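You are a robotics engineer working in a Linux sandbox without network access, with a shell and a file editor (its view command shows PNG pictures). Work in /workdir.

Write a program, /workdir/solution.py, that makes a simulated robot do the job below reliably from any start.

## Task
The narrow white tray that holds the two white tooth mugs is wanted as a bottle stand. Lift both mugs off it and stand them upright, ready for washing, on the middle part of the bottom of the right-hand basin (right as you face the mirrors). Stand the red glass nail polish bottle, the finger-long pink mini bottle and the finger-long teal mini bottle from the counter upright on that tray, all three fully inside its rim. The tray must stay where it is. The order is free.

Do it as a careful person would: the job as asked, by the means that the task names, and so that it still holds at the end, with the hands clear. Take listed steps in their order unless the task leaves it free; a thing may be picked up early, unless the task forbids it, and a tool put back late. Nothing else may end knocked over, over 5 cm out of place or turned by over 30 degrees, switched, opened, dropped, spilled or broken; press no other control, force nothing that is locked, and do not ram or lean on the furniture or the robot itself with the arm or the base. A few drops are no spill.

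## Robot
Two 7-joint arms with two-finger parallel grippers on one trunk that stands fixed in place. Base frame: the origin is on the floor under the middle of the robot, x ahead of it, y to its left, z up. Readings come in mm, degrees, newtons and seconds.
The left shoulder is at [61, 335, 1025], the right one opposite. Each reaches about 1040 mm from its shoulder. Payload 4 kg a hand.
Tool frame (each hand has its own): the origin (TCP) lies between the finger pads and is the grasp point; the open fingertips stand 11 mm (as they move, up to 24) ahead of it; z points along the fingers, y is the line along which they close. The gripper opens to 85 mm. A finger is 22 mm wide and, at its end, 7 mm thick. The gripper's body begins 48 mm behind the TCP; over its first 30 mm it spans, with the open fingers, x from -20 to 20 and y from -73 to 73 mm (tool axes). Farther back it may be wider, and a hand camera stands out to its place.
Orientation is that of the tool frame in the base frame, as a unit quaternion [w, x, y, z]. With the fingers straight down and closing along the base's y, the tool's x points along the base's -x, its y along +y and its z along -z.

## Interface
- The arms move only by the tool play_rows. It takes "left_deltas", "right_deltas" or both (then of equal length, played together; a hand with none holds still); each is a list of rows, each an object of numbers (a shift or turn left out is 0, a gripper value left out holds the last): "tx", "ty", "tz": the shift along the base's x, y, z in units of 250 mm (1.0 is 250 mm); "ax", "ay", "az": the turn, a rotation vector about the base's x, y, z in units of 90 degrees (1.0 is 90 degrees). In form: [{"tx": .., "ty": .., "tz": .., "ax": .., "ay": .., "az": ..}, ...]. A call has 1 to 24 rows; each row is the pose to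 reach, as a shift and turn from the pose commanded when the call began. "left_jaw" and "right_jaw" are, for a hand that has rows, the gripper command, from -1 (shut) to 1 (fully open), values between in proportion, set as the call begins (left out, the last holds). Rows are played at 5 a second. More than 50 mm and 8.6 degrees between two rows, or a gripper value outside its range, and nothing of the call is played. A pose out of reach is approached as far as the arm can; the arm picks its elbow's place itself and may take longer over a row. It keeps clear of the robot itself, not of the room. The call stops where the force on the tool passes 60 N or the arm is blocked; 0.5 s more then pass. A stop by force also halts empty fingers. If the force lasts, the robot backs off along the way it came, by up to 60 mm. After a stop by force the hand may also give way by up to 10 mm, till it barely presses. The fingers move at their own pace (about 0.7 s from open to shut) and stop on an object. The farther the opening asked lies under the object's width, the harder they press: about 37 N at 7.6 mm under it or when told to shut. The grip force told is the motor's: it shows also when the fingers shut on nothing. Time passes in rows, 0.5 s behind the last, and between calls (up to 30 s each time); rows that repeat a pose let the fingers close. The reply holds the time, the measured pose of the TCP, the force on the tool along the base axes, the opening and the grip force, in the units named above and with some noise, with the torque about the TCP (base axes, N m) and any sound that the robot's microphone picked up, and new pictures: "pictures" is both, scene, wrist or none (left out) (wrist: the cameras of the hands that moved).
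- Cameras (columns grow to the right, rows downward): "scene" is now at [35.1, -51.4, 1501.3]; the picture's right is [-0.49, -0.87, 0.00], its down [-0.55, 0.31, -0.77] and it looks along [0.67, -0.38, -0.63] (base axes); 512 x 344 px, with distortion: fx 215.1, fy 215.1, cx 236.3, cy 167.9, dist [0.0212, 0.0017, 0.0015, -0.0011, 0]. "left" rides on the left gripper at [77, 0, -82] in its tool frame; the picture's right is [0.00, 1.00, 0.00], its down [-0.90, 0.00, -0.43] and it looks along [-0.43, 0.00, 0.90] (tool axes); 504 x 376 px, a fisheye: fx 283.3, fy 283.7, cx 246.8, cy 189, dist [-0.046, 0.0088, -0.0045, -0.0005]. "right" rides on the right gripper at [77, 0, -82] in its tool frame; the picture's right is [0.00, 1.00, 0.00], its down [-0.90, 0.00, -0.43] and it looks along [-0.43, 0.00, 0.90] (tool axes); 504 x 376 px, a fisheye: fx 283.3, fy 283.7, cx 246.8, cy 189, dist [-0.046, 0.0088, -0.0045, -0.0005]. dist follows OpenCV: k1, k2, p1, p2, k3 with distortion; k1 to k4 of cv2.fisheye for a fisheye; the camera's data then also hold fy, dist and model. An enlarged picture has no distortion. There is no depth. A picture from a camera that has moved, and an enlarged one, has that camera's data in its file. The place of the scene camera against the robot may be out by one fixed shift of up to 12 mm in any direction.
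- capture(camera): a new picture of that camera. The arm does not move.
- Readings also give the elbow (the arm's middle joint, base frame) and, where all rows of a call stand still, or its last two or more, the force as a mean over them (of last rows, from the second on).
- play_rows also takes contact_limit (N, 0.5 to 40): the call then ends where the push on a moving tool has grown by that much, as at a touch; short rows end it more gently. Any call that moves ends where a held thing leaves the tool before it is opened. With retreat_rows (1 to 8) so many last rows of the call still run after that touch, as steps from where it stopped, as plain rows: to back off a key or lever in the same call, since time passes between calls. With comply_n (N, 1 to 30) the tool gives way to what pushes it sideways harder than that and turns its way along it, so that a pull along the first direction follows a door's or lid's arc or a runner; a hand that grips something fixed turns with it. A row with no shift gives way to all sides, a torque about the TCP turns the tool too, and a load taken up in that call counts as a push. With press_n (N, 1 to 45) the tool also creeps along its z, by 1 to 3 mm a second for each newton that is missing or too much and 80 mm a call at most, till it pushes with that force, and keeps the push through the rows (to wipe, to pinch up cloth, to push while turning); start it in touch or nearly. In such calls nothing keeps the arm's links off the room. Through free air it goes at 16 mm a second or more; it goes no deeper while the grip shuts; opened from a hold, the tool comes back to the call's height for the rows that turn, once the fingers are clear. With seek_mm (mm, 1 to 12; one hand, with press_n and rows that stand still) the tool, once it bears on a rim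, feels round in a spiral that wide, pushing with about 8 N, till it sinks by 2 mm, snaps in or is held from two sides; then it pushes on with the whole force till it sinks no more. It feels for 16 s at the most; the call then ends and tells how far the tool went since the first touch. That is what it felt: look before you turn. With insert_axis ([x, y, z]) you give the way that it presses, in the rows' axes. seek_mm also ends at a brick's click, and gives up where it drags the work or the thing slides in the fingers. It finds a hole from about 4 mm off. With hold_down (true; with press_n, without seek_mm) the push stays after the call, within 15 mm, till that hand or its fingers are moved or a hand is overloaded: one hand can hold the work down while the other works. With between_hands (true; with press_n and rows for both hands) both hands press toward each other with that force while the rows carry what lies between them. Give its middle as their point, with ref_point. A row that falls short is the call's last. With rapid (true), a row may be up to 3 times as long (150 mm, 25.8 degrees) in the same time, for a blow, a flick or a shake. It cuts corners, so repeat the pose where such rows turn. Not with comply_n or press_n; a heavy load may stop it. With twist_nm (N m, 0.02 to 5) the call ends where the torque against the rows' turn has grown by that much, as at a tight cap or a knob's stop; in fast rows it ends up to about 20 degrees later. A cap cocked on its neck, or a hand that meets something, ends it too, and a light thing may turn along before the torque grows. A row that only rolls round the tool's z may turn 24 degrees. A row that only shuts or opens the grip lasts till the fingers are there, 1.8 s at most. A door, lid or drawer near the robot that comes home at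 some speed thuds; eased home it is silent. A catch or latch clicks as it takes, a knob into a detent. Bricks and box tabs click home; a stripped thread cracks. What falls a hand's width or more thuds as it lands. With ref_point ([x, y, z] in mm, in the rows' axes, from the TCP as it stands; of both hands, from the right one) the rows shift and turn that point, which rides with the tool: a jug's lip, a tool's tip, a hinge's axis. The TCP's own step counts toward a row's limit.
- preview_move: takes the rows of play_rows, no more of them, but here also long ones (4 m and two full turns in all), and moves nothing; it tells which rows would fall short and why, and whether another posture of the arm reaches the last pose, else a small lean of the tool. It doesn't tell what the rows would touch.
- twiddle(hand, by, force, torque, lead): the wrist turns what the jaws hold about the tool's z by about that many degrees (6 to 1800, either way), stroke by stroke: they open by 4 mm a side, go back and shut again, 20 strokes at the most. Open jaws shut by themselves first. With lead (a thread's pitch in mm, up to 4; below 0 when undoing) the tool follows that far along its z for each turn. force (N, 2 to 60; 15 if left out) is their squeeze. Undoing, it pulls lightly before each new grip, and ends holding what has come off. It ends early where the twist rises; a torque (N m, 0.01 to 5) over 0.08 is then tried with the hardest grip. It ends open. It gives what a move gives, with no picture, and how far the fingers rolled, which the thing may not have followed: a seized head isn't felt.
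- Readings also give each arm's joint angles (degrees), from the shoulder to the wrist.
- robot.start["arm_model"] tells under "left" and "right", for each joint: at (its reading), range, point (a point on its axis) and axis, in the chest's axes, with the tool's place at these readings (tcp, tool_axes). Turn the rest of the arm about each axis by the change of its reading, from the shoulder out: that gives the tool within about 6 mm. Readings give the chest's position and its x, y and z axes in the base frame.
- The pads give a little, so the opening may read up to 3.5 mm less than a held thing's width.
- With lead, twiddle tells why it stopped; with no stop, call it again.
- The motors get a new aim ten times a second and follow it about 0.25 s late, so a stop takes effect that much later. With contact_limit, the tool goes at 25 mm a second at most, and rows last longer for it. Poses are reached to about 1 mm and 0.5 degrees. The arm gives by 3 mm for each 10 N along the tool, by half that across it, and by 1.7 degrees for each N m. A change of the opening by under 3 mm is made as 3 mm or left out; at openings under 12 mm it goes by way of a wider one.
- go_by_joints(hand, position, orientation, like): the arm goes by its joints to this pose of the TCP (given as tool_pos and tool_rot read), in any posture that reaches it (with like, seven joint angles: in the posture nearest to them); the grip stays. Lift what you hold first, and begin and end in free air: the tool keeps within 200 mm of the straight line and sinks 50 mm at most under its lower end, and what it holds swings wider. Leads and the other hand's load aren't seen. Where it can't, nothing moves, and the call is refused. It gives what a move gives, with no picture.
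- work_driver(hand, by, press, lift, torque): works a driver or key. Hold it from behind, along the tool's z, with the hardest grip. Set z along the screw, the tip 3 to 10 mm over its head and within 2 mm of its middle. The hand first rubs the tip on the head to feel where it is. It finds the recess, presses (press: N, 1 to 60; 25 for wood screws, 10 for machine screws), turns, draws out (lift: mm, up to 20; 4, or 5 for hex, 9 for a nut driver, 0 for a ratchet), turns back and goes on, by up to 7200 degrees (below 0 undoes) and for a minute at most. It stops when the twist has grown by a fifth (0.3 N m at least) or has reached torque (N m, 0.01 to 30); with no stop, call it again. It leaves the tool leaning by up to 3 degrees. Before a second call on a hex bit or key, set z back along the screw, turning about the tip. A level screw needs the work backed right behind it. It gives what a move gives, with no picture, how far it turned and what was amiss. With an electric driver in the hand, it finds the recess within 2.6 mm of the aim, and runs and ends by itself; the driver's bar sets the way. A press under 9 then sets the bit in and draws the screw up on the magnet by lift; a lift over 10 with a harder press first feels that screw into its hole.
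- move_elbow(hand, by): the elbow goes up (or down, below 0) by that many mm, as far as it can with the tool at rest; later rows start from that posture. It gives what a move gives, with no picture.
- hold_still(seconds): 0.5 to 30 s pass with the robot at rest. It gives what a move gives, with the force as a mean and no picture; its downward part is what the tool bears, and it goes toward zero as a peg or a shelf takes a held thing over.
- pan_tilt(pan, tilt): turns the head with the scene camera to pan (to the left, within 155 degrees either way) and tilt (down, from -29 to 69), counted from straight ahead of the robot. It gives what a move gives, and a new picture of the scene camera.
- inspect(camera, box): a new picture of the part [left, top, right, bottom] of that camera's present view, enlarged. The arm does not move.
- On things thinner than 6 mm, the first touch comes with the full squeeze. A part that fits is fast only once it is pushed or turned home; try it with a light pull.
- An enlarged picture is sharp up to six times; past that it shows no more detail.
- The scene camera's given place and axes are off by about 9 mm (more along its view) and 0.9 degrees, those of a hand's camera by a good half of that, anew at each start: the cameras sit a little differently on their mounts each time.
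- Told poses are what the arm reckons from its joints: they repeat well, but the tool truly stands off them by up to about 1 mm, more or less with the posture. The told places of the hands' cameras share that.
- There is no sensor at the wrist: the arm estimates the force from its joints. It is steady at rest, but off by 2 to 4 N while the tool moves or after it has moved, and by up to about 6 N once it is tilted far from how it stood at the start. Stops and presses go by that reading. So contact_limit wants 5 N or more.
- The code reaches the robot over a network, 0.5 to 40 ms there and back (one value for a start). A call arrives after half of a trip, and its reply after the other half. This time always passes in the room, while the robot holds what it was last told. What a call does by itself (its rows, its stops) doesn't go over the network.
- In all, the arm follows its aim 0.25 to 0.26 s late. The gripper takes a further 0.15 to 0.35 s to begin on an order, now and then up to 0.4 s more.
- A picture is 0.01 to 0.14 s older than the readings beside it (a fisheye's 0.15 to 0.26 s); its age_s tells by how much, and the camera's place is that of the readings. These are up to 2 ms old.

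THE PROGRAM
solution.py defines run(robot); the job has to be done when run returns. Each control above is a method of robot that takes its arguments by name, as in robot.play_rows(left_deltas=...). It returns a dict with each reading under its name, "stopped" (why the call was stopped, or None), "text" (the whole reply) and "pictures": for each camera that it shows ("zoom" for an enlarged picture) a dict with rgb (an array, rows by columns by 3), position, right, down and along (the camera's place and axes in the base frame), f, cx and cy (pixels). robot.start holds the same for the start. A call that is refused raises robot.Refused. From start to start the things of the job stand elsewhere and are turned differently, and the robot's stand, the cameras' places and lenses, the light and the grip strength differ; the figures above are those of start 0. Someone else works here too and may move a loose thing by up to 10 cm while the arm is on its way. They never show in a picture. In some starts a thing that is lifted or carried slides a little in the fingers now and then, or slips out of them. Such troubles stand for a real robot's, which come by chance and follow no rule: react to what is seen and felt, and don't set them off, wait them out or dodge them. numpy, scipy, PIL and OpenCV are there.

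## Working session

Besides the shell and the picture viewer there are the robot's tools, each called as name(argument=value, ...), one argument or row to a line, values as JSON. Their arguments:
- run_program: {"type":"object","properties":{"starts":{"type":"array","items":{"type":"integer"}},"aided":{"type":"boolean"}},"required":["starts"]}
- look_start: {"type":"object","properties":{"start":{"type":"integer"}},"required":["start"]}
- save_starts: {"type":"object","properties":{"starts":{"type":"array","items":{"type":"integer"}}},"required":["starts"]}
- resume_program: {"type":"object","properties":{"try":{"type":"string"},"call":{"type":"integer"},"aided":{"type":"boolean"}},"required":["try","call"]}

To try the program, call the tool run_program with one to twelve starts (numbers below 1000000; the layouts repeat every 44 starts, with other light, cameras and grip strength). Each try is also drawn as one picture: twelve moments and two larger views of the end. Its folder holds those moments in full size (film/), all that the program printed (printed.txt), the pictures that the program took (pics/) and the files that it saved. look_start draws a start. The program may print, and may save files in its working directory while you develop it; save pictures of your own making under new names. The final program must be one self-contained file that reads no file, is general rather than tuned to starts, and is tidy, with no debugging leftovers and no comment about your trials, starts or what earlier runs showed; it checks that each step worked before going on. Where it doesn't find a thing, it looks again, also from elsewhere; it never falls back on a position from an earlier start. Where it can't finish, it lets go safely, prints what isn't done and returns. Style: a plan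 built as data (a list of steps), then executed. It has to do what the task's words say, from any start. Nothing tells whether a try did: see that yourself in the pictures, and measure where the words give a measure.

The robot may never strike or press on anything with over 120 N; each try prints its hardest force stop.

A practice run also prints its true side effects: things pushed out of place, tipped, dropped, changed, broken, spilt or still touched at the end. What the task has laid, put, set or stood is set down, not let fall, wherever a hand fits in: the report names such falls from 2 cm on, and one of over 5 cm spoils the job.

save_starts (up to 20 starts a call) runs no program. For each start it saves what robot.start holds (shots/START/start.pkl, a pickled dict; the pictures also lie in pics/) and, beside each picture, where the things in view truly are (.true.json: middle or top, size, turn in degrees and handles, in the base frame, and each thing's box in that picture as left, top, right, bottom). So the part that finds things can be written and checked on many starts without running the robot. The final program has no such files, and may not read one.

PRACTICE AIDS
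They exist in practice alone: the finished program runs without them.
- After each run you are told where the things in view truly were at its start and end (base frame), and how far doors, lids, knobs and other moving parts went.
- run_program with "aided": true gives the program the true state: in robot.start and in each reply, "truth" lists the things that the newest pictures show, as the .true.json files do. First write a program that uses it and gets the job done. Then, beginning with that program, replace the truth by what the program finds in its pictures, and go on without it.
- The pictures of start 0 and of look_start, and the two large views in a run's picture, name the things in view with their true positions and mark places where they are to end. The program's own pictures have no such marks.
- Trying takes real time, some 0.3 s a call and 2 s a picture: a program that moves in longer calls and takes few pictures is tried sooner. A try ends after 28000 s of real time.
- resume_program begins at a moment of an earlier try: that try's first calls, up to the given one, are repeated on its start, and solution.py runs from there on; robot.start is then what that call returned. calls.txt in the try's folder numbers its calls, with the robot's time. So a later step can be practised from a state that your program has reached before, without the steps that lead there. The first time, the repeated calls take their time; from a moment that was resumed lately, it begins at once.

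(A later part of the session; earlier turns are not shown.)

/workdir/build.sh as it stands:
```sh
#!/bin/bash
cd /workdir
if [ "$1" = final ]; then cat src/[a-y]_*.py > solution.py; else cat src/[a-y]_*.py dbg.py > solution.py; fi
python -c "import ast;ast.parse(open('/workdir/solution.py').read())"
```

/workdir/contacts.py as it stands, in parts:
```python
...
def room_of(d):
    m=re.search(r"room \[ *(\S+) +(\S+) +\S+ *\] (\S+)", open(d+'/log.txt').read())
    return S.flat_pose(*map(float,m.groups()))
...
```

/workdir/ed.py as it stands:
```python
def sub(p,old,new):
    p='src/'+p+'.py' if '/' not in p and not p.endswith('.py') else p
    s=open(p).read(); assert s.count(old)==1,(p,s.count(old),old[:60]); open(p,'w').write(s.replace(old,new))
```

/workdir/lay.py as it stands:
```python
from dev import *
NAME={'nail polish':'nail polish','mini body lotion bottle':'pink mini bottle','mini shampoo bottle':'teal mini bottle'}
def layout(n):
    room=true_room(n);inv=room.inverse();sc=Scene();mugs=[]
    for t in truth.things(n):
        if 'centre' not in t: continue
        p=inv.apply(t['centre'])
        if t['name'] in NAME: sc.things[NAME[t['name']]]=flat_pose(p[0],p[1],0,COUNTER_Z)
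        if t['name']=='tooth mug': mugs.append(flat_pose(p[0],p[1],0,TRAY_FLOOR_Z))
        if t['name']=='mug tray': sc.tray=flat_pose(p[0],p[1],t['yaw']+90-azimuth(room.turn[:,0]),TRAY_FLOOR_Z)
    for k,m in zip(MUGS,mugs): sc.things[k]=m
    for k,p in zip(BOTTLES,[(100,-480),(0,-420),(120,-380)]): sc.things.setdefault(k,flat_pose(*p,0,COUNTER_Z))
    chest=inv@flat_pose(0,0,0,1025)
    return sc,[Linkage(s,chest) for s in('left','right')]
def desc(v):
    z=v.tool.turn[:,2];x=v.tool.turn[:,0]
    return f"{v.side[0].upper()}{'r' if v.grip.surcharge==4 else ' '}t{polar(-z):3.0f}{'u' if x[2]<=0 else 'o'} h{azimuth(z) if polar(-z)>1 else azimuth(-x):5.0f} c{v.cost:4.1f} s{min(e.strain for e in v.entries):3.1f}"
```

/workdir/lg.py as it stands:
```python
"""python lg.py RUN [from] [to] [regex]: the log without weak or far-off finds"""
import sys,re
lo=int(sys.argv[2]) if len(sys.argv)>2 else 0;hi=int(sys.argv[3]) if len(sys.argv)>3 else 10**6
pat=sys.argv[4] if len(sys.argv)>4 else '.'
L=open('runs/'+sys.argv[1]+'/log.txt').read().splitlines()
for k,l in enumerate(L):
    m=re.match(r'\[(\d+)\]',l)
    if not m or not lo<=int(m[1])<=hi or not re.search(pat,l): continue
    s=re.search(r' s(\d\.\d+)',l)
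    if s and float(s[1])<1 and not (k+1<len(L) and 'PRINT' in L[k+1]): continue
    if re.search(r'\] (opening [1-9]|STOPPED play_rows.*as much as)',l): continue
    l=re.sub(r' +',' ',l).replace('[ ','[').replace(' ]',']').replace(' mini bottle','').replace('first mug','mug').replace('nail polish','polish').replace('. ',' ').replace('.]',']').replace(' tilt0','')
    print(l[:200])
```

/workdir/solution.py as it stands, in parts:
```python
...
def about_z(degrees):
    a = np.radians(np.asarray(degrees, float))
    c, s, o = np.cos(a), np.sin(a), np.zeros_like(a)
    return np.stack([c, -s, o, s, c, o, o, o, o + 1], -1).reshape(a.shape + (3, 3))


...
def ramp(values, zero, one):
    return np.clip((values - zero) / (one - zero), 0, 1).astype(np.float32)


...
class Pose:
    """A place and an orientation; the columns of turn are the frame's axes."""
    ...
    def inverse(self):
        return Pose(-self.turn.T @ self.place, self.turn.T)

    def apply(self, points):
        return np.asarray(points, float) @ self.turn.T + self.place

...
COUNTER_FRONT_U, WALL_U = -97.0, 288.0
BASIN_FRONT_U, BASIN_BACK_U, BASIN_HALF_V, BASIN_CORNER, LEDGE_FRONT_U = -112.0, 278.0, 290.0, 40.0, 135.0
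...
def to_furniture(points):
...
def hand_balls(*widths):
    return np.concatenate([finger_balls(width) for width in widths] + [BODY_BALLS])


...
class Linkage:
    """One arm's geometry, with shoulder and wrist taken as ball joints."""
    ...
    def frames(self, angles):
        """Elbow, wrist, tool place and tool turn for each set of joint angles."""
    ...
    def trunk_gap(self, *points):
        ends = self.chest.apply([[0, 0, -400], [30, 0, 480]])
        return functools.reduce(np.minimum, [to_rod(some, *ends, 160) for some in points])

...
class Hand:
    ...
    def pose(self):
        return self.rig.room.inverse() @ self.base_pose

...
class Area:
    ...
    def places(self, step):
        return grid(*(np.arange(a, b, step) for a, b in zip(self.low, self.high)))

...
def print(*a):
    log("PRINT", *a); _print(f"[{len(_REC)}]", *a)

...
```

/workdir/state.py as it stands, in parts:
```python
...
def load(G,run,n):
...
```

```bash
cd /workdir && cat src/j_watch.py; ls runs | tail -15; ls runs/035_start208 | head; python lg.py 035_start208 170 260 | cut -c1-200
```

```text
# ---------------------------------------------------------------- looking for the things

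@dataclass(frozen=True)
class Area:
    """A part of the furniture on which things may be."""
    low: tuple
    high: tuple

    def places(self, step):
        return grid(*(np.arange(a, b, step) for a, b in zip(self.low, self.high)))

    def holds(self, point):
        return bool(((point[:2] > np.subtract(self.low, 15)) & (point[:2] < np.add(self.high, 15))).all())

    def tiles(self):
        cuts = [np.linspace(a, b, 1 + int(np.ceil((b - a) / 230))) for a, b in zip(self.low, self.high)]
        spans = itertools.product(*(zip(cut, cut[1:]) for cut in cuts))
        return [Area(*zip(*span)) for span in spans]

    def corners(self, scene):
        z = support(scene, np.mean([self.low, self.high], 0)[None])[0]
        return grid(*([a - 40, b + 40] for a, b in zip(self.low, self.high)), [z, z + 95])


LEDGE = Area((150, -280), (270, 300))
BOTTOM = Area((-75, -200), (110, 200))
COUNTER = Area((-90, -640), (272, -296))


def support(scene, places):
    """The height of the surface at each (u, v)."""
    u, v = places[:, 0], np.abs(places[:, 1])
    ledge = np.full(len(places), TRAY_FLOOR_Z)
    if scene.tray is not None:
        ledge[tray_margin(scene.tray, np.c_[places[:, :2], ledge]) < 0] = LEDGE_Z
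    hollow = np.interp(v, *zip(*HOLLOW_PROFILES[-1][1]))
    return np.where(places[:, 1] < -BASIN_HALF_V, COUNTER_Z, np.where(u > LEDGE_FRONT_U - 10, ledge, hollow))


def box_round(pose, shape, margin):
    reach = shape.radius + margin
    return pose.apply(grid([-reach, reach], [-reach, reach], [-margin / 2, shape.height + margin / 2]))


def towel_mask(view):
    """The patches of dark cloth that show where the towel hangs."""
    cloth = cv2.morphologyEx(np.uint8(colour_maps(view)["towel"] > 0.5), cv2.MORPH_OPEN, np.ones((7, 7)))
    patches = np.float32(cv2.connectedComponents(cloth)[1])
    hits = view.sample(patches, view.project(towel_sheet()), cv2.INTER_NEAREST)
    return cv2.erode(np.uint8(np.isin(patches, hits[hits > 0])), np.ones((5, 5))) > 0


def with_hidden(view, things, depth=None):
    """The same view, knowing what these things and the towel cover."""
    view = copy.copy(view)
    view.free = np.where(towel_mask(view), 0, view.free)
    for name, pose in things.items():
        hide_thing(view, SHAPES[name], pose, depth)
    return view


def without_fixtures(view):
    """The same view with the plug, the tap and the like blanked out, since their edges resemble a mug's."""
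    view, ball = copy.copy(view), unit(grid(*[[-1, 0, 1]] * 3))
    view.hide(circle(PLUG + 4 * UP, PLUG_RADIUS + 6, 24)[0], depth=0)
    for start, end, radius in FURNITURE_RODS + ((TAP + 15 * UP, TAP + 130 * UP, 25),):
        view.hide(np.r_[start + radius * ball, end + radius * ball], depth=0)
    return view


@dataclass
class Find:
    """How a thing fits a picture best."""
    pose: Pose
    edges: float
    colours: float
    shape: Shape
    in_sight: float = 1.0                                  # how much of it would show where it was expected

    @property
    def middle(self):
        return self.pose.apply(UP * self.shape.height / 2)

    @property
    def score(self):
        """Over 1 where the thing seems to be there."""
        if self.shape is MUG:
            return min(self.edges / (0.36 if upright(self.pose) else 0.42), self.colours / 0.3 + 0.5)
        return min((self.edges + 0.5 * self.colours) / 0.62, self.colours / 0.3)

    @property
    def beyond_doubt(self):
        return upright(self.pose) and self.score > 1.4

    @property
    def hidden(self):
        return self.in_sight < 0.4


def find_standing(view, scene, shape, places, step, trust=0.0):
    def placing(some):
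        return np.c_[some, support(scene, some)], np.tile(UP, (len(some), 1))

    return Find(*fit_thing(view, shape, placing, places, [0.7 * step] * 2, trust), shape)


def find_lying(view, scene, shape, places, step, trust=0.0):
    def placing(some):
        axes = about_z(some[:, 2])[..., 0]
        middles = np.c_[some[:, :2], support(scene, some) + shape.lying_height]
        return middles - axes * shape.height / 2, axes

    guesses = combined(places, np.arange(0, 360, 15))
    return Find(*fit_thing(view, shape, placing, guesses, [0.7 * step, 0.7 * step, 7], trust), shape)


def is_vacant(scene, shape, places):
    """For each (u, v), whether a thing there would not be inside the furniture or another thing."""
    middles = np.float32(np.c_[places, support(scene, places) + shape.radius + 8])
    vacant = furniture_field()(middles) > shape.radius - 9
    for name, pose in scene.things.items():
        apart = np.linalg.norm(places - pose.apply(UP * SHAPES[name].height / 2)[:2], axis=1)
        vacant &= apart > 0.8 * (shape.radius + SHAPES[name].radius)
    return vacant


def find_in(view, scene, shape, area, lying):
    """The best fits of a thing anywhere in an area, leaving out what the known things take up in the picture."""
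    view = with_hidden(without_fixtures(view) if shape is MUG else view, scene.things, depth=0)
    for finder, step in [(find_standing, 4.0)] + [(find_lying, 7.0)] * lying:
        places = area.places(step)
        if len(places := places[is_vacant(scene, shape, places)]):
            yield finder(view, scene, shape, places, step)


def share_in_the_open(eye, shape, pose):
    """How much of a thing can be seen past the furniture and the towel; nothing by a camera that may be in that."""
    points = thing_balls(shape, pose)[:, :3]
    clear = (sight_gaps(towel_field(), eye, points) > 8) & (sight_gaps(furniture_field(), eye, points) > -2)
    return float(clear.mean()) if towel_field()(np.float32([eye]))[0] > 30 else 0.0


def blended(known, found, ray):
    """A newly found pose weighed against a known one; along a level line of sight a picture tells little."""
    axes = about_z(azimuth(ray))[:, :2]
    errors = (0.5 + 0.003 * np.linalg.norm(ray)) / np.array([max(-unit(ray)[2], 0.15), 1])
    off, spread = (found.place - known.place) @ axes, np.hypot(errors, 2.7)
    if not upright(known) or np.linalg.norm(off / spread) > 3.5:
        return found
    return found.shifted(-axes @ (off * np.square(errors / spread)))


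def find_near(view, scene, name, reach=24.0):
    """A thing close to where it is believed to be; a fit some way off has to be clearly the better one."""
    shape, pose, others, eye = SHAPES[name], scene.things[name], scene.moved(name), view.pose.place
    view = with_hidden(view, others.things)

    def within(limit):
        places = pose.apply(UP * shape.height / 2)[:2] + Area((-limit, -limit), (limit, limit)).places(2.5)
        return (find_standing if upright(pose) else find_lying)(view, others, shape, places, 2.5, trust=0.6)

    find = within(reach)
    if find.pose.gap(pose)[0] > 10 and (close := within(6.0)).edges > find.edges - 0.15:
        find = close
    share_seen = float(Facing(view, shape, pose.place[None], pose.turn[None, :, 2]).share_seen()[0])
    return replace(find, pose=blended(pose, find.pose, pose.apply(UP * shape.grip_height) - eye),
                   in_sight=min(share_seen, share_in_the_open(eye, shape, pose)))


def find_tray(view, scene, guesses):
    return fit_tray(with_hidden(view, scene.things), guesses)


def search_tray(views, scene):
    """The tray anywhere on the ledge, but under the things there if there are several; None if it doesn't show."""
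    on_ledge = [pose.place for pose in scene.things.values() if LEDGE.holds(pose.place) and upright(pose)]
    fits = [(None, 0.25)]
    for tile, view in views:
        places = tile.places(4.0)
        if len(on_ledge) > 1:
            places = places[np.linalg.norm(places - np.mean(on_ledge, 0)[:2], axis=1) < 30]
        if len(places):
            fits.append(find_tray(view, scene, combined(places, np.arange(-90, 90, 6))))
    return max(fits, key=lambda fit: fit[1])[0]


034_start11
034_start18
034_start37
035_start174
035_start180
035_start186
035_start189
035_start193
035_start194
035_start197
035_start204
035_start208
035_start209
035_start213
035_start216
calls.txt
film
film.png
log.txt
pics
printed.txt
rec.pkl
solution.py
[170] glide stopped in row 3 (left ha [-8.6 -2.6 4.8] F [-1.6 -2.4 -2] [38 71 -7 40 60 85 69]
[170] PRINT the left hand fell short: stopped in row 3 (left hand): the force on the tool changed by as much as was asked; the commanded pose now lies on the row's line, as far along as the tool got
[177] stand mug [31.7 -105.3 827] e0.72 c0.93 s2.01 ERR [0.5 3.6 0.5]
[177] stand mug [-24.6 -42.6 827] e0.79 c0.92 s2.20 ERR [0.7 2.6 0.5]
[184] stand polish [66.2 -473.7 813] e0.69 c0.76 s1.73 ERR [0.2 -1.3 0]
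[184] stand polish [66.1 -473.6 813] e0.64 c0.77 s1.65 ERR [0.2 -1.2 0]
[184] stand pink [-77.2 -336.8 813] e0.68 c0.83 s1.77 ERR [0.9 -0.3 0]
[184] stand teal [-45.5 -482.2 813] e0.58 c0.54 s1.37 ERR [0.9 -0.8 0]
[184] stand teal [-45.7 -482.1 813] e0.56 c0.54 s1.34 ERR [0.8 -0.7 0]
[184] SURVEY 17s {'first ': [32.0, -107.0, 827.0, 0], 'second': [-24.0, -44.0, 827.0, 0], 'nail p': [66.0, -474.0, 813.0, 0], 'pink m': [-77.0, -337.0, 813.0, 0], 'teal m': [-46.0, -482.0, 813.0, 0]}
[184] PLAN 9s [('pink m', -46.0, -10.0), ('nail p', 43.0, -7.0), ('teal m', 0.0, 10.0)]
[189] tray [237.5 151.4 929] -93.15 0.66 ERR [1.5 -0.3 0] yaw -0.1
[189] route left 1.7s [[50.0, 41.0, 1090.0], [-123.0, -417.0, 1139.0], [-69.0, -291.0, 1036.0]]
[192] TAKE pink left sur9 t32u h-100 c15.3 at[-74.9 -322.6 910.6] empty[3, 16, 63, 6, 32, 126] loaded[0, 0, 60, 0, 0, 130]
[194] stand teal [-44.2 -480.4 813] e0.62 c0.90 s1.74 ERR [2.3 1.1 0]
[199] in sight 0.30 score 0.19 blended ERR [0.7 2.6 0]
[201] opening 0.00 -> 23.10 F [1.2 0 1.4] [-73.9 -320.9 910.7]
[203] imprint 0 TRUE shift [-1.6 0.2 1] tilt 1
[206] imprint 363 TRUE shift [-1.7 -0 1.1] tilt 1
[209] held pink n363 shift [0 0 0] swivel 0.0 q0 0 w23.1 TRUE shift [-2 -0.3 1.4] tilt 1 (est 0.1)
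[213] held pink n363 shift [0 0 0] swivel 0.0 q0 0 w23.1 TRUE shift [-0.8 -0.8 1.4] tilt 1 (est 0.3)
[217] held pink n363 shift [0.6 0 1.2] swivel -0.2 q0 0 w23.1 TRUE shift [-0.4 -0.2 2.8] tilt 0 (est 0.4)
[217] LEAVE pink [230.3 197.5 929] left sur9 t32u h17 c11.3 at[216.9 193.5 1026.7] empty[-55, -17, 31, -110, -33, 61] loaded[0, 0, 22, -122, -26, 72]
[220] glide stopped in row 12 (left h [0.4 -0.2 7.7] F [-2.4 2.1 0] [-60 39 -61 84 -114 -67 -76]
[225] stand pink [232.8 200.4 929] e0.55 c0.98 s1.68 ERR [0.3 2.7 0]
[229] stand pink [233.9 199.9 929] e0.59 c0.96 s1.72 ERR [1.3 2.2 0]
[229] tray [234.7 154.9 929] -92.99 0.57 ERR [-1.3 3.2 0] yaw 0.1
[231] TAKE polish left sur0 t46o h-60 c0.7 at[66.1 -473.8 878] empty[-23, 40, 45, -47, 81, 90] loaded[0, 0, 60, 0, 0, 130]
[233] stand teal [-46.4 -482.3 813] e0.57 c0.59 s1.39 ERR [0 -0.9 0]
[235] stand polish [65.4 -472.3 813] e0.63 c0.81 s1.67 ERR [-0.6 0.2 0]
[238] stand polish [65.9 -472.1 813] e0.61 c0.87 s1.68 ERR [-0.1 0.4 0]
[240] opening 0.00 -> 14.50 F [-0.5 0.8 -0.4] [65.6 -472.5 877.7]
[242] imprint 337 TRUE shift [0.4 0.7 0.4] tilt 1
[245] held polish n337 shift [0 0 0] swivel 0.0 q0 0 w14.5 TRUE shift [0.7 -0.5 0.8] tilt 1 (est 0.1)
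[247] glide it was held back by 3 mm [-1.9 -1.2 2.4] F [0.1 0.9 -0.8] [23 61 34 33 -38 45 13]
[249] held polish n337 shift [0 0 0] swivel 0.0 q0 0 w14.5 TRUE shift [0.8 -0.3 0.3] tilt 1 (est 0.1)
[253] held polish n337 shift [0 0 0] swivel 0.0 q0 0 w14.5 TRUE shift [-0.5 0.4 0.2] tilt 1 (est 0.2)
[254] stand pink [233.6 197.2 929] e0.57 c0.96 s1.69 ERR [1.1 -0.4 0]
[254] in sight 0.35 score 1.69 blended ERR [1.5 -0.6 0]
[258] held polish n337 shift [0 0 0] swivel 0.0 q0 0 w14.5 TRUE shift [-0.1 0 0.6] tilt 0 (est 0.1)
[258] LEAVE polish [228.1 108.8 929] left sur0 t46o h7 c1.1 at[228.4 108.8 993.7] empty[-46, -6, 45, -136, -6, 65] loaded[0, 0, 22, -118, -14, 60]
```

```bash
cd /workdir && sed -n 100,115p runs/035_start208/calls.txt | cut -c1-260; ls runs/035_start208/pics | sed -n 1,200p | tr '\n' ' '; cat contacts.py | head -40; cat dbg.py | head -80
```

```text
100 186.5 s inspect
101 194.5 s go_by_joints
102 198.3 s go_by_joints
103 200.2 s play_rows
104 200.2 s capture
105 201.5 s hold_still
106 201.5 s inspect
107 205.9 s play_rows
108 206.9 s hold_still
109 207.0 s inspect
110 210.3 s play_rows
111 211.6 s play_rows
112 212.9 s play_rows
113 216.0 s go_by_joints
114 217.9 s play_rows
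115 218.9 s hold_still
000_left.json 000_left.png 000_right.json 000_right.png 000_scene.json 000_scene.png 005_left.json 005_left.png 006_right.json 006_right.png 007_right.json 007_right.png 011_zoom.json 011_zoom.png 012_zoom.json 012_zoom.png 013_zoom.json 013_zoom.png 017_zoom.json 017_zoom.png 018_zoom.json 018_zoom.png 019_zoom.json 019_zoom.png 020_zoom.json 020_zoom.png 024_zoom.json 024_zoom.png 035_left.json 035_left.png 037_zoom.json 037_zoom.png 041_zoom.json 041_zoom.png 046_zoom.json 046_zoom.png 049_zoom.json 049_zoom.png 053_zoom.json 053_zoom.png 058_zoom.json 058_zoom.png 063_zoom.json 063_zoom.png 073_zoom.json 073_zoom.png 081_zoom.json 081_zoom.png 085_zoom.json 085_zoom.png 090_zoom.json 090_zoom.png 093_zoom.json 093_zoom.png 097_zoom.json 097_zoom.png 104_zoom.json 104_zoom.png 105_left.json 105_left.png 110_zoom.json 110_zoom.png 119_zoom.json 119_zoom.png 125_zoom.json 125_zoom.png 130_left.json 130_left.png 132_zoom.json 132_zoom.png 135_zoom.json 135_zoom.png 143_zoom.json 143_zoom.png 144_zoom.json 144_zoom.png 149_zoom.json 149_zoom.png 150_zoom.json 150_zoom.png 151_zoom.json 151_zoom.png 152_zoom.json 152_zoom.png 159_zoom.json 159_zoom.png 164_left.json 164_left.png 166_zoom.json 166_zoom.png 169_zoom.json 169_zoom.png 177_zoom.json 177_zoom.png 178_zoom.json 178_zoom.png 183_zoom.json 183_zoom.png 184_zoom.json 184_zoom.png 185_zoom.json 185_zoom.png 186_zoom.json 186_zoom.png 192_zoom.json 192_zoom.png 198_left.json 198_left.png 200_zoom.json 200_zoom.png 203_zoom.json 203_zoom.png 211_zoom.json 211_zoom.png 212_zoom.json 212_zoom.png 216_zoom.json 216_zoom.png 217_zoom.json 217_zoom.png 218_zoom.json 218_zoom.png 219_zoom.json 219_zoom.png 225_zoom.json 225_zoom.png 231_left.json 231_left.png 233_zoom.json 233_zoom.png 236_zoom.json 236_zoom.png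 241_zoom.json 241_zoom.png 244_zoom.json 244_zoom.png 247_zoom.json 247_zoom.png 251_zoom.json 251_zoom.png 256_zoom.json 256_zoom.png 264_zoom.json 264_zoom.png 268_zoom.json 268_zoom.png 273_left.json 273_left.png 275_zoom.json 275_zoom.png 278_zoom.json 278_zoom.png 282_zoom.json 282_zoom.png 285_zoom.json 285_zoom.png 289_zoom.json 289_zoom.png 294_zoom.json 294_zoom.png 295_left.json 295_left.png 299_zoom.json 299_zoom.png 307_zoom.json 307_zoom.png 312_zoom.json 312_zoom.png 317_zoom.json 317_zoom.png 320_zoom.json 320_zoom.png 325_zoom.json 325_zoom.png 328_zoom.json 328_zoom.png 331_zoom.json 331_zoom.png 335_zoom.json 335_zoom.png 336_left.json 336_left.png 340_zoom.json 340_zoom.png 349_zoom.json 349_zoom.png 353_zoom.json 353_zoom.png 354_zoom.json 354_zoom.png 355_zoom.json 355_zoom.png 356_zoom.json 356_zoom.png 357_zoom.json 357_zoom.png 360_zoom.json 360_zoom.png import pickle, numpy as np, glob, sys, re
import solution as S
np.set_printoptions(precision=0, suppress=True, linewidth=170)
def room_of(d):
    m=re.search(r"room \[ *(\S+) +(\S+) +\S+ *\] (\S+)", open(d+'/log.txt').read())
    return S.flat_pose(*map(float,m.groups()))
rows=[]
for pat in sys.argv[1:]:
  for d in sorted(glob.glob(f'runs/{pat}_*')):
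    try: s,rec=pickle.load(open(d+'/rec.pkl','rb')); room=room_of(d)
    except FileNotFoundError: continue
    inv=room.inverse(); ext=[]
    for i,(n,k,r) in enumerate(rec):
        if isinstance(r,str) or 'right_tool_pos' not in r: continue
        for side in ('left','right'):
            p,e=inv.apply(r[side+'_tool_pos']),inv.apply(r[side+'_elbow']); F=np.linalg.norm(r[side+'_ft_force'])
            ext.append((p[0]+p[1],e[0]+e[1],p[1],-p[1],e[1],-e[1],p[0],e[0]))
            off=np.linalg.norm(np.subtract(r[side+'_tool_pos'],k['position'])) if n=='go_by_joints' and k['hand']==side else 0
            if F>11 or off>6: print(d[5:],i+1,n,side,'F',round(F),'off',round(off),p,e)
    print('    ',d[5:],'robot',inv.place[:2],round(float(S.azimuth(inv.turn[:,0]))),'min tool u+v, elbow u+v, tool v,-v, elbow v,-v, u, u',np.min(ext,0))


# ======================================================================== development harness
import pickle, time, traceback
np.set_printoptions(precision=1, suppress=True, linewidth=170)
_LOG, _T0, _REC, _DRAW, _TRUTH, _G = [], time.time(), [], [], [], globals()
_print = print
def wrap(degrees, period=360.0): return (degrees + period / 2) % period - period / 2
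def log(*a):
    _LOG.append(f"[{len(_REC)}] " + " ".join(f"{x:.2f}" if isinstance(x, float) else str(x) for x in a))
    if _G.get("_ECHO"): _print(_LOG[-1])
def print(*a):
    log("PRINT", *a); _print(f"[{len(_REC)}]", *a)

class _Recorder:
    def __init__(s, robot): s.r, s.start, s.Refused = robot, robot.start, robot.Refused
    def __getattr__(s, name):
        def f(**k):
            try: reply = getattr(s.r, name)(**k)
            except s.r.Refused as e:
                _REC.append((name, k, str(e))); log("REFUSED", name, str(e)); raise
            _REC.append((name, k, reply))
            if reply.get("stopped"): log("STOPPED", name, reply["stopped"][:110])
            if reply.get("pictures") and "truth" in reply:
                t = reply["truth"]; _TRUTH[:] = t["things"] if isinstance(t, dict) else t
            for line in reply["text"].splitlines():
                if "sound" in line.lower() or "heard" in line.lower(): log("SOUND", line[:120])
            return reply
        return f

def _wrap(owner, name, after):
    inner = owner[name] if isinstance(owner, dict) else getattr(owner, name)
    def outer(*a, **k):
        t = time.time(); r = inner(*a, **k); after(r, time.time() - t, *a, **k); return r
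    if isinstance(owner, dict): owner[name] = outer
    else: setattr(owner, name, outer)

_TRUE_NAME = {"first mug": "tooth mug", "second mug": "tooth mug", "nail polish": "nail polish", "pink mini bottle": "mini body lotion bottle", "teal mini bottle": "mini shampoo bottle", "tray": "mug tray"}
def _true(name, middle):
    found = [(_JOB.rig.room.inverse().apply(t["centre"]), t) for t in _TRUTH if t["name"] == _TRUE_NAME[name] and "centre" in t]
    return min(found, key=lambda f: np.linalg.norm(f[0] - middle)) if found else (None, None)
def _err(name, middle):
    p, t = _true(name, middle)
    return "" if t is None else f"ERR {middle - p} tilt{t.get('tilt')}"
def _desc(v):
    z, x = v.tool.turn[:, 2], v.tool.turn[:, 0]
    return f"{v.side} sur{v.grip.surcharge:.0f} t{polar(-z):.0f}{'u' if x[2] <= 0 else 'o'} h{azimuth(z) if polar(-z) > 1 else azimuth(-x):.0f} c{v.cost:.1f} at{v.tool.place} empty{v.empty_way.ravel().round().astype(int).tolist()} loaded{v.loaded_way.ravel().round().astype(int).tolist()}"
def _mark(view, find, tag):
    if _G.get("_ECHO"): _DRAW.append((len(_REC), tag, view.picture, view.pose, view.free.copy(), find, list(_TRUTH), _JOB.rig.room))
def _name(shape): return next(n for n, s in SHAPES.items() if s is shape)
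def _f(tag):
    def after(r, dt, view, *a, **k):
        if r.score > 0.6 or len(a[2]) == 400:
            log(tag, _name(r.shape), r.pose.place, f"e{r.edges:.2f} c{r.colours:.2f} s{r.score:.2f}", _err(_name(r.shape), r.pose.apply(UP * r.shape.height / 2)))
            _mark(view, r, tag)
    return after
for _n, _t in (("find_standing", "stand"), ("find_lying", "lie")): _wrap(_G, _n, _f(_t))
def _near(r, dt, view, scene, name, *a):
    k = _true(name, r.middle)[0]; far = k is not None and np.linalg.norm((k - r.middle)[:2]) > 3.5
    if r.in_sight < 0.6 or far: log(f"   in sight {r.in_sight:.2f} score {r.score:.2f} blended", _err(name, r.middle))
_wrap(_G, "find_near", _near)
def _tray(r, dt, view, *a):
    t = _true("tray", r[0].place)[1]
    log("tray", r[0].place, float(azimuth(r[0].turn[:, 0])), r[1], _err("tray", r[0].place + 2 * UP), "" if t is None else f"yaw {wrap(azimuth(_JOB.rig.room.turn @ r[0].turn[:, 0]) - t['yaw'] - 90, 180):.1f}")
    _mark(view, r[0], "tray")
_wrap(_G, "find_tray", _tray)
def _follow(r, dt, s, view):
    hand = next(h for h in _JOB.hands.values() if h.load); half = UP * hand.load.shape.height / 2
    lost = r is None; r = r or s.held
    d = r @ s.held.inverse(); p, t = _true(hand.load.name, (hand.pose @ r).apply(half)); text = ""
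    if t: text = f"TRUE shift {hand.pose.inverse().apply(p) - s.held.apply(half)} tilt {t.get('tilt')} (est {polar((hand.pose @ r).turn[:, 2]):.1f})"
    log("held", hand.load.name, "LOST" if lost else "", f"n{len(s.points)} shift {r.apply(half) - s.held.apply(half)} swivel {to_vector(d.turn)[1]:.1f} q0 0 w{hand.width}", text)
    _mark(view, (s.points, d), "held")
_wrap(Imprint, "follow", _follow)
def _imprint(r, dt, s, view, shape, held, tool):
    hand = next(h for h in _JOB.hands.values() if h.load); half = UP * shape.height / 2
    p, t = _true(hand.load.name, (hand.pose @ held).apply(half))
    log("imprint", len(s.points), "" if t is None else f"TRUE shift {hand.pose.inverse().apply(p) - held.apply(half)} tilt {t.get('tilt')}")
    _mark(view, (s.points, flat_pose(0, 0)), "held")
_wrap(Imprint, "__init__", _imprint)
```

```bash
cd /workdir && export OMP_NUM_THREADS=1 OPENBLAS_NUM_THREADS=1 && cat > c208.py <<'E'
import pickle,numpy as np,re
import solution as S
from contacts import room_of
d='runs/035_start208'
s,rec=pickle.load(open(d+'/rec.pkl','rb')); room=room_of(d); inv=room.inverse()
np.set_printoptions(precision=1,suppress=True,linewidth=170)
for i in (107,110,139,169):
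    n,k,r=rec[i]
    P=inv@S.Pose(np.array(r['left_tool_pos']),S.Rotation.from_quat(np.roll(r['left_tool_rot'],-1)).as_matrix())
    print(i+1,n,P.place,r['left_ft_force'],r['left_torque'],r['left_gripper_width'],inv.apply(r['left_elbow']))
    print(r['text'][:400])
    b=S.hand_balls(r['left_gripper_width'])
    pts=P.apply(b[:,:3]); g=S.to_furniture(np.float32(pts))-b[:,3]
    for j in np.argsort(g)[:4]: print('   ',b[j],pts[j],g[j])
    L=S.Linkage('left',inv@S.Pose(np.array(r['chest position']),np.array(r['chest axes']).T))
    e,w,p,t=L.frames(np.array(r['left_joint angles']))
    print('   elbow',e,'wrist',w,'mount',L.mount.place, 'chest', L.chest.place, 'trunk gap', L.trunk_gap(w[None]))
E
python c208.py 2>&1 | tail -60
```

```text
right_ft_force
    [-7.5 26.1 18.4  3.5] [-114.2 -314.8  901.7] 31.943527
    [ 0.  26.1 18.4  3.5] [-118.5 -315.6  895.6] 34.940247
    [-7.5 26.1 10.9  3.5] [-120.2 -315.9  906.1] 36.126793
    [ 7.5 26.1 18.4  3.5] [-122.8 -316.3  889.5] 38.07161
   elbow [-359.8  -86.  1173.4] wrist [-375.1 -387.5 1085.6] mount [-385.9  306.8 1024.7] chest [-662.   116.3 1024.7] trunk gap [404.4]
111 play_rows [ -87.2 -337.5  873.9] [-1.9, 0.3, -1.3] [0.11, -0.27, -0.22] 45.2 [-329.5  -85.6 1165. ]
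clock: 210.3
left_tool_pos: [727.3, 86.8, 873.9]
left_tool_rot: [0.399, -0.411, 0.792, 0.211]
left_ft_force: [-1.9, 0.3, -1.3]
left_torque: [0.11, -0.27, -0.22]
left_gripper_width: 45.2
left_gripper_force: 0.1
left_joint angles: [37.5, 70.7, -9.9, 40.0, 62.9, 85.5, 68.6]
left_elbow: [377.8, 93.0, 1165.0]
right_tool_pos: [438.7, -362.7, 1149.8]
right_tool_rot: [0.0, 0.736, 0.677, 0.0]
right_ft_forc
    [ -5.   48.3 -29.1   9. ] [-115.7 -293.6  895.5] 10.640434
    [-4.5 29.1 -0.1  6.5] [ -89.7 -308.4  877.8] 13.390141
    [-7.5 26.1 18.4  3.5] [ -72.7 -308.4  869.2] 14.930206
    [  5.   48.3 -29.1   9. ] [-121.5 -294.6  887.4] 15.565624
   elbow [-334.7  -87.1 1163.8] wrist [-331.5 -382.2 1055.5] mount [-385.9  306.8 1024.7] chest [-662.   116.3 1024.7] trunk gap [423.5]
140 play_rows [ -85.5 -339.2  873.7] [-2.1, 0.2, -2.0] [0.0, -0.4, -0.31] 45.2 [-332.2  -87.  1161.9]
clock: 279.2
left_tool_pos: [729.7, 86.8, 873.7]
left_tool_rot: [-0.21, 0.79, 0.414, 0.401]
left_ft_force: [-2.1, 0.2, -2.0]
left_torque: [0.0, -0.4, -0.31]
left_gripper_width: 45.2
left_gripper_force: 0.1
left_joint angles: [37.9, 71.1, -8.5, 39.1, 61.6, 85.2, -111.0]
left_elbow: [376.9, 90.1, 1161.9]
right_tool_pos: [439.1, -362.4, 1149.7]
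right_tool_rot: [0.0, 0.738, 0.675, 0.0]
right_ft_force:
    [  5.  -48.3 -29.1   9. ] [-114.3 -295.3  894.9] 10.897331
    [  4.5 -29.1  -0.1   6.5] [ -88.1 -310.1  877.4] 14.709934
    [ -5.  -48.3 -29.1   9. ] [-120.1 -296.3  886.8] 15.718407
    [  7.5 -26.1  18.4   3.5] [ -71.2 -310.1  868.9] 16.589813
   elbow [-337.4  -88.4 1161. ] wrist [-330.6 -384.1 1054.5] mount [-385.9  306.8 1024.7] chest [-662.   116.3 1024.7] trunk gap [425.5]
170 play_rows [ -86.4 -338.6  872.8] [-1.6, -2.4, -2.0] [0.28, -0.34, -0.09] 45.2 [-334.9  -87.1 1163. ]
clock: 349.2
left_tool_pos: [728.6, 86.6, 872.8]
left_tool_rot: [0.401, -0.411, 0.791, 0.211]
left_ft_force: [-1.6, -2.4, -2.0]
left_torque: [0.28, -0.34, -0.09]
left_gripper_width: 45.2
left_gripper_force: 0.1
left_joint angles: [38.4, 70.9, -6.9, 39.6, 60.4, 84.6, 69.1]
left_elbow: [375.1, 88.1, 1163.0]
right_tool_pos: [438.7, -362.5, 1149.7]
right_tool_rot: [0.0, 0.737, 0.676, 0.0]
right_ft_for
    [ -5.   48.3 -29.1   9. ] [-115.  -294.6  894.2] 10.897518
    [-4.5 29.1 -0.1  6.5] [ -88.9 -309.5  876.6] 14.251381
    [  5.   48.3 -29.1   9. ] [-120.8 -295.6  886.1] 15.733421
    [-7.5 26.1 18.4  3.5] [ -71.9 -309.5  868.1] 15.998871
   elbow [-341.   -88.4 1162.4] wrist [-331.6 -383.2 1053.6] mount [-386.   306.7 1024.7] chest [-662.1  116.3 1024.7] trunk gap [424.3]
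```

View /workdir/runs/035_start208/film.png

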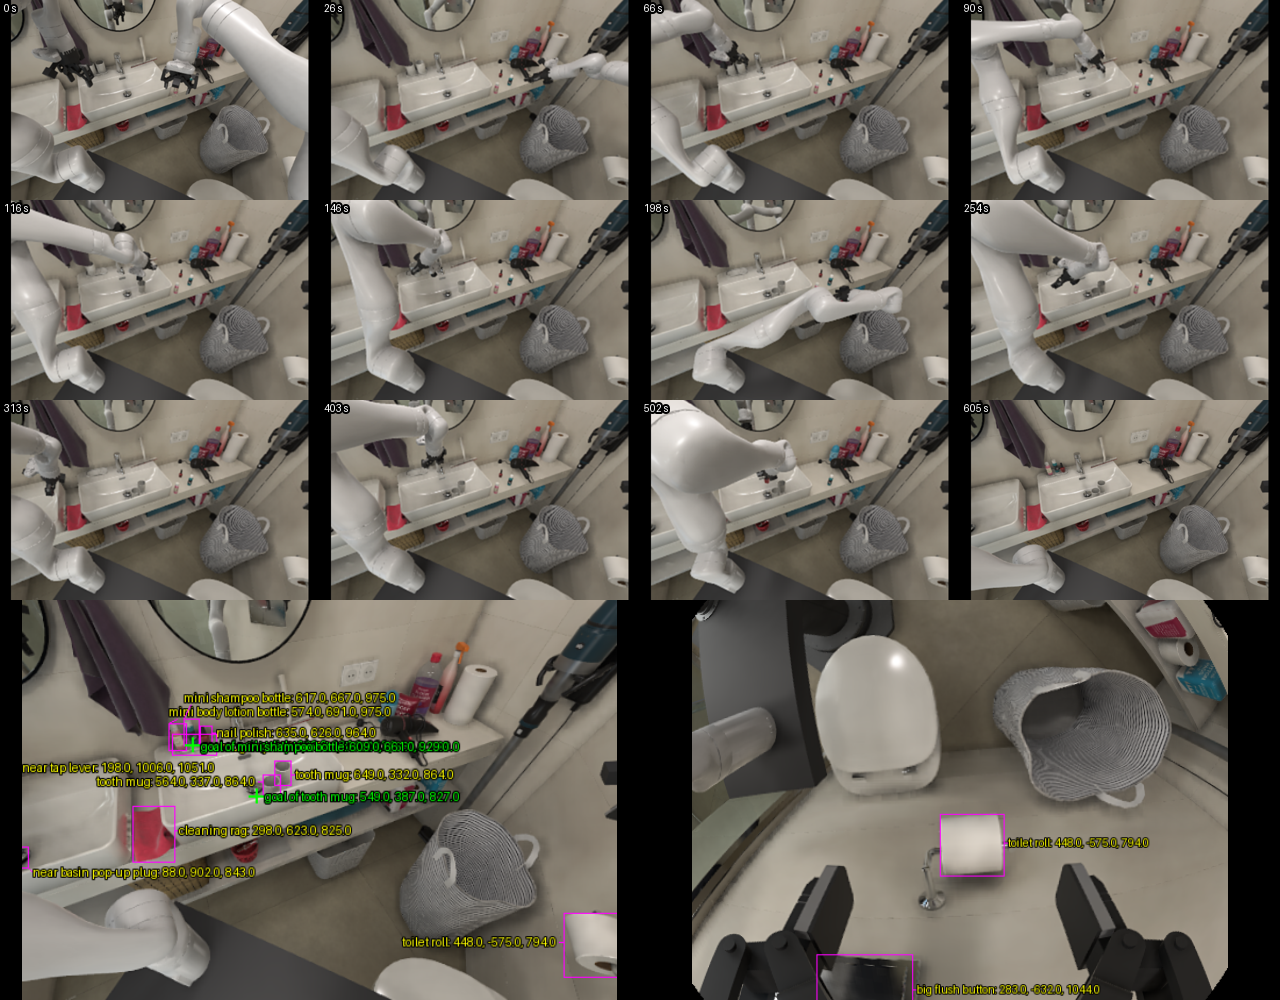

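```bash
cd /workdir && python lg.py 035_start204 55 110 | cut -c1-220; python lg.py 035_start193 20 80 | cut -c1-220
```

```text
[57] in sight 0.06 score 0.57 blended ERR [-14.3 4.4 -0.5]
[60] in sight 0.00 score 0.53 blended ERR [-17.3 -23.9 -0.5]
[62] opening 0.00 -> 56.00 F [-0.6 0.1 0] [233 221.8 981.7]
[64] imprint 366 TRUE shift [0.4 0.5 -0.4] tilt 0
[67] held second mug n366 shift [0 0 0] swivel 0.0 q0 0 w56.0 TRUE shift [0.3 0.1 -0.1] tilt 0 (est 0.1)
[70] held second mug n366 shift [0 0 0] swivel 0.0 q0 0 w56.0 TRUE shift [0.4 0.4 -0.3] tilt 0 (est 0.1)
[73] held second mug n366 shift [-0.3 0 1.1] swivel 0.7 q0 0 w56.0 TRUE shift [0.6 0 -0.4] tilt 0 (est 0.8)
[77] held second mug n366 shift [-0.3 0 1.1] swivel 0.7 q0 0 w56.0 TRUE shift [-0.2 0.2 -0.2] tilt 1 (est 0.2)
[77] LEAVE second mug [15 115 827] right sur0 t54o h70 c1.4 at[15 115.1 879.7] empty[-9, -25, 59, -9, -25, 139] loaded[0, 0, 60, 0, 0, 130]
[80] glide stopped in row 12 (right [0.2 -0.4 5.6] F [-0.8 0.6 0.5] [-20 56 -35 87 -44 32 110]
[85] stand mug [15.2 113.8 827] e0.64 c0.60 s1.78 ERR [0.6 0.1 0.5]
[86] TAKE second mug right sur0 t0u h-120 c1.3 at[15.2 114 879] empty[0, 0, 65, 0, 0, 130] loaded[0, 0, 60, 0, 0, 130]
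[89] stand mug [15.4 113.6 827] e0.73 c0.81 s2.02 ERR [0.8 -0.1 0.5]
[92] in sight 1.00 score 0.44 blended ERR [-50.5 33.2 0.5]
[92] PRINT the second mug isn't where it was expected
[98] stand mug [29.4 -106 827] e0.74 c0.93 s2.06 ERR [-0.9 2.5 0.5]
[98] in sight 1.00 score 0.40 blended ERR [-35.8 48.6 0.5]
[98] stand mug [53 67 827] e0.74 c0.83 s2.05 ERR [-0.3 1.5 0.5]
[104] stand polish [-18.7 -537.3 813] e0.65 c0.77 s1.68 ERR [-0.4 -0.1 0]
[104] stand pink [75 -445.6 813] e0.65 c0.90 s1.78 ERR [0.7 0.1 0]
[104] stand teal [-33.8 -320.9 813] e0.67 c0.90 s1.80 ERR [0.2 0.2 0]
[104] SURVEY 14s {'first ': [30.0, -107.0, 827.0, 0], 'second': [53.0, 67.0, 827.0, 0], 'nail p': [-19.0, -537.0, 813.0, 0], 'pink m': [75.0, -446.0, 813.0, 0], 'teal m': [-34.0, -321.0, 813.0, 0]}
[104] PLAN 18s [('nail p', 0.0, 7.0), ('pink m', -46.0, -10.0), ('teal m', 46.0, -10.0)]
[104] route right 1.7s [[-150.0, 0.0, 1050.0], [133.0, 189.0, 972.0]]
[108] tray [234 187.4 929] -89.65 0.69 ERR [2 -1 0] yaw 0.7
[108] route right 0.8s [[-20.0, -150.0, 1050.0], [-20.0, 150.0, 1050.0], [164.0, 122.0, 1089.0]]
[110] TAKE polish right sur0 t54u h20 c0.9 at[-18.8 -537.3 878] empty[-49, -18, 38, -99, -36, 76] loaded[0, 0, 60, 0, 0, 130]
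[21] stand mug [176.9 246.3 929] e0.81 c0.93 s2.25 ERR [1.4 0.9 -0.5]
[21] in sight 1.00 score 2.25 blended ERR [3.1 2 -0.5]
[23] stand mug [174.6 179.6 929] e0.72 c0.93 s2.01 ERR [0.9 1.4 -0.5]
[26] stand mug [174.7 179.4 929] e0.72 c0.93 s1.99 ERR [1 1.1 -0.5]
[28] opening 0.00 -> 8.90 F [0.5 1.6 0.9] [171 153.7 1002.3]
[30] imprint 373 TRUE shift [1.5 -1.8 -1.4] tilt 0
[33] held mug n373 shift [-2.2 0 1.1] swivel -2.9 q0 0 w7.9 TRUE shift [-0.5 -1.3 0.1] tilt 4 (est 2.9)
[36] held mug n373 shift [-2.2 0 1.1] swivel -2.9 q0 0 w7.9 TRUE shift [-0.9 -1.3 1.4] tilt 4 (est 3.0)
[40] held mug n373 shift [-2.2 0 1.1] swivel -2.9 q0 0 w7.9 TRUE shift [-1.9 -1.9 0.4] tilt 1 (est 0.2)
[44] held mug n373 shift [-5.2 0 3.5] swivel -8.2 q0 0 w7.3 TRUE shift [-4.3 -1.6 2.6] tilt 6 (est 5.3)
[49] held mug n373 shift [-5.2 0 3.5] swivel -8.2 q0 0 w7.3 TRUE shift [-4.6 -1.8 2.6] tilt 1 (est 0.6)
[53] held mug n373 shift [-5.2 0 3.5] swivel -8.2 q0 0 w7.3 TRUE shift [-4.6 -1.2 2.8] tilt 1 (est 0.2)
[53] LEAVE mug [30 -108 827] right sur4 t19u h-73 c2.2 at[3.9 -107.7 902.3] empty[-6, 20, 61, -13, 40, 123] loaded[0, 0, 60, 0, 0, 130]
[56] glide stopped in row 11 (right [-0.4 0.3 6.1] F [1 0.5 -0.3] [-58 36 -56 108 51 69 33]
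[61] stand mug [29.8 -107.5 827] e0.67 c0.93 s1.85 ERR [2.3 0.1 0.5]
[62] TAKE second mug right sur4 t36u h17 c5.7 at[170 271.7 999.8] empty[-37, -11, 53, -73, -22, 105] loaded[0, 0, 22, -122, 26, 72]
[65] stand mug [175.9 247 929] e0.70 c0.93 s1.96 ERR [0.4 1.5 -0.5]
[68] stand mug [176 246.3 929] e0.69 c0.93 s1.91 ERR [0.5 0.9 -0.5]
[70] opening 0.00 -> 12.50 F [0.5 0.6 0.4] [165.9 268.4 999.2]
[72] imprint 357 TRUE shift [-0.4 0.1 -0.3] tilt 1
[75] held second mug n357 shift [-0.3 0 -0.4] swivel 1.1 q0 0 w12.5 TRUE shift [-0.5 0.2 -0.2] tilt 1 (est 1.2)
[76] STOPPED play_rows stopped in row 6 (right hand): the held thing left the tool; the commanded pose is now the measured one
[76] SOUND heard: thud
[77] PRINT the second mug has slipped out of the fingers
```

```bash
cd /workdir && export OMP_NUM_THREADS=1 OPENBLAS_NUM_THREADS=1 && cp -r src src_old9 && cat lay4.py && python - <<'E'
from ed import sub
sub('e_space',"(BASIN_FRONT_U + 35, 35 - BASIN_HALF_V), (WALL_U, BASIN_HALF_V - 35)) - 30","(BASIN_FRONT_U + 10, 10 - BASIN_HALF_V), (WALL_U, BASIN_HALF_V - 10)) - 5")
sub('h_plan',"np.abs(pose.place[:2]) + 0.7 * radius","np.abs(pose.place[:2]) + 0.9 * radius")
sub('f_joints','''    """How near a carried thing is to being over the floor, from 0 to 2."""
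    return 2 * ramp(places[..., 0], -30, -120)''','''    """How near a carried thing is to being over the floor or over the gap between the basins."""
    return 2 * ramp(places[..., 0], -30, -120) + 3 * ramp(places[..., 1], 170, 300)''')
sub('g_visit',"for aside in (-12, 12)]","for aside in (-12, 12, 30)]")
E
./build.sh; python -c "
import solution as S; print(S.about_z(30)@S.OUT)"
```

```text
from lay import *
import time
for n in range(int(sys.argv[1]),44,2):
    sc,L=layout(n);t=time.time();steps=make_plan(L,sc);t=time.time()-t;out=[];tot=0
    for s in steps:
        if s.action!='leave': continue
        spot=s.target(sc)
        c,a,b=next(ways_to_bring(L,sc,s.name,spot));tot+=c
        out.append(f"{s.name[:2]}{a.side[0].upper()}{c:.0f}"+(f"({s.spot.place[0]:.0f},{s.spot.place[1]:.0f})" if s.on_tray else ""))
        sc=sc.moved(s.name,spot)
    print(f"{n:2d} {t:3.0f}s {tot:4.0f}",all(in_place(sc,m) for m in SHAPES),*out,flush=True)
[-0.9 -0.5  0. ]
```

```bash
cd /workdir && export OMP_NUM_THREADS=1 OPENBLAS_NUM_THREADS=1 && cp lay_a.txt lay_a0.txt; cp lay_b.txt lay_b0.txt; (python lay4.py 0 > lay_a.txt 2>&1 & python lay4.py 1 > lay_b.txt 2>&1; wait); sort -n lay_a.txt lay_b.txt
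```

```text
 0  15s   46 True fiR8 seL16 piR9(-46,10) naR2(43,-7) teR11(0,0)
 1  11s   27 True seL3 fiR7 piR4(46,-10) naR2(-43,7) teR11(0,0)
 2  13s   55 True seR7 fiL20 naR17(43,-7) piR7(0,0) teR5(-46,10)
 3   9s   31 True seR4 fiR9 naR8(43,7) piR6(0,-10) teR3(-46,10)
 4  16s   80 True fiL19 seL18 piR13(46,10) naR5(-43,7) teR25(0,-10)
 5  12s   67 True seL8 fiL16 naR11(43,-7) piR17(-46,-10) teR2 teL14(0,10)
 6   8s   35 True fiL7 seR7 piR1 piR5(-46,0) naR2(43,0) teR12(0,0)
 7   6s   38 True seR10 fiR7 piR3(-46,-10) naR5(43,-7) teR13(0,10)
 8  14s   62 True fiR7 seL19 piR17(-46,10) naR7(0,-7) teR11(46,10)
 9   8s   31 True fiL3 seL10 naR5(-43,-7) piR5(0,10) teR8(46,-10)
10  11s   64 True fiL7 seL15 piR2 piL12(-46,10) naR14(0,0) teR14(46,-10)
11  10s   44 True fiL3 seL7 piR1 piR7(-46,10) naR13(43,-7) teL12(0,0)
12  11s   30 True fiL4 seR7 naR4(-43,-7) piR4(0,10) teR11(46,-10)
13  29s   85 True fiR19 seR18 piR16(-46,-10) naR8(43,-7) teR24(0,10)
14  12s   57 True seL10 fiR12 piR3(-46,-10) naR19(43,-7) teR14(0,10)
15   8s   40 True seL8 fiL8 piR5(46,-10) naR4(-43,7) teR14(0,0)
16  12s   69 True fiL7 seL14 piR1 piL10(-46,10) teR16(46,10) naL21(0,-7)
17   7s   51 True seR8 fiR10 naR16(0,-7) piR6(-46,10) teR11(46,10)
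18   8s   61 True fiL9 seL7 piL4(-46,-10) naL3(43,7) teL29 teL11(0,0)
19   6s   49 True seL8 fiL7 naR4(43,-7) piR15(-46,-10) teR15(0,10)
20  15s   66 True seL8 fiL17 naR6(0,-7) piL21(46,10) teL13(-46,10)
21   8s   44 True fiL4 seL8 piL7(-46,0) naR3(43,0) teR22(0,0)
22  11s   64 True seL12 fiL16 piR9(0,10) teR12(-46,-10) naR15(43,-7)
23  10s   57 True fiL11 seL9 piR8(46,10) naR15(-43,7) teR14(0,-10)
24  11s   59 True fiL9 seR10 seR2 naR10(0,0) piR15(-46,-10) teR13(46,10)
25  14s   57 True seL8 fiR15 piR12(46,-10) teR4(-46,-10) naR18(0,7)
26  15s   61 True fiL9 seL17 naR8(0,7) piR18(-46,-10) teR10(46,-10)
27  17s   45 True fiR4 seR10 seR0 naR4(0,-7) piR21(-46,10) teR5(46,10)
28  17s   68 True fiR15 seR11 seR2 naR7(0,7) piR18(-46,-10) teR14(46,-10)
29  13s   47 True seR7 fiR16 naR6(43,7) piR14(0,-10) teR4(-46,10)
30  13s   72 True seL12 fiL19 piR11(0,10) teR14(-46,-10) naR16(43,-7)
31  12s   61 True fiR14 seR14 piR11(-46,-10) naR4(43,-7) teR19(0,10)
32  15s   65 True fiL8 seL16 piL21(-46,-10) naL3(43,-7) teL17(0,10)
33  10s   66 True fiL8 seL13 naL8(0,7) piL20 piL13(-46,-10) teL4(46,-10)
34   7s   56 True fiL13 seL14 naR6(0,-7) piR9(-46,10) teR13(46,10)
35   7s   37 True fiL8 seR6 piR4(-46,10) naR3(43,7) teR17(0,-10)
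36  11s   49 True seL7 fiL15 naL7(43,-7) piR4(-46,-10) teL15(0,10)
37  11s   63 True fiR16 seR9 piR19(46,10) naR6(-43,7) teR14(0,-10)
38  13s   31 True seL4 fiR11 naR6(43,-7) piR6(0,10) teR3(-46,-10)
39   8s   46 True seR8 fiL15 naR6(43,-7) piR4(-46,-10) teR14(0,10)
40  17s   73 True seL11 fiL21 piR6 piL13(46,10) naR2 naL16(0,-7) teR5(-46,10)
41   8s   61 True fiL13 seL14 naR9(0,-7) piR15(46,10) teR11(-46,10)
42   7s   56 True fiR9 seL13 piR13(46,10) naR7(-43,7) teR14(0,-10)
43  16s   57 True seL4 fiL20 piR17(46,-10) naR12(0,7) teR4(-46,-10)
```

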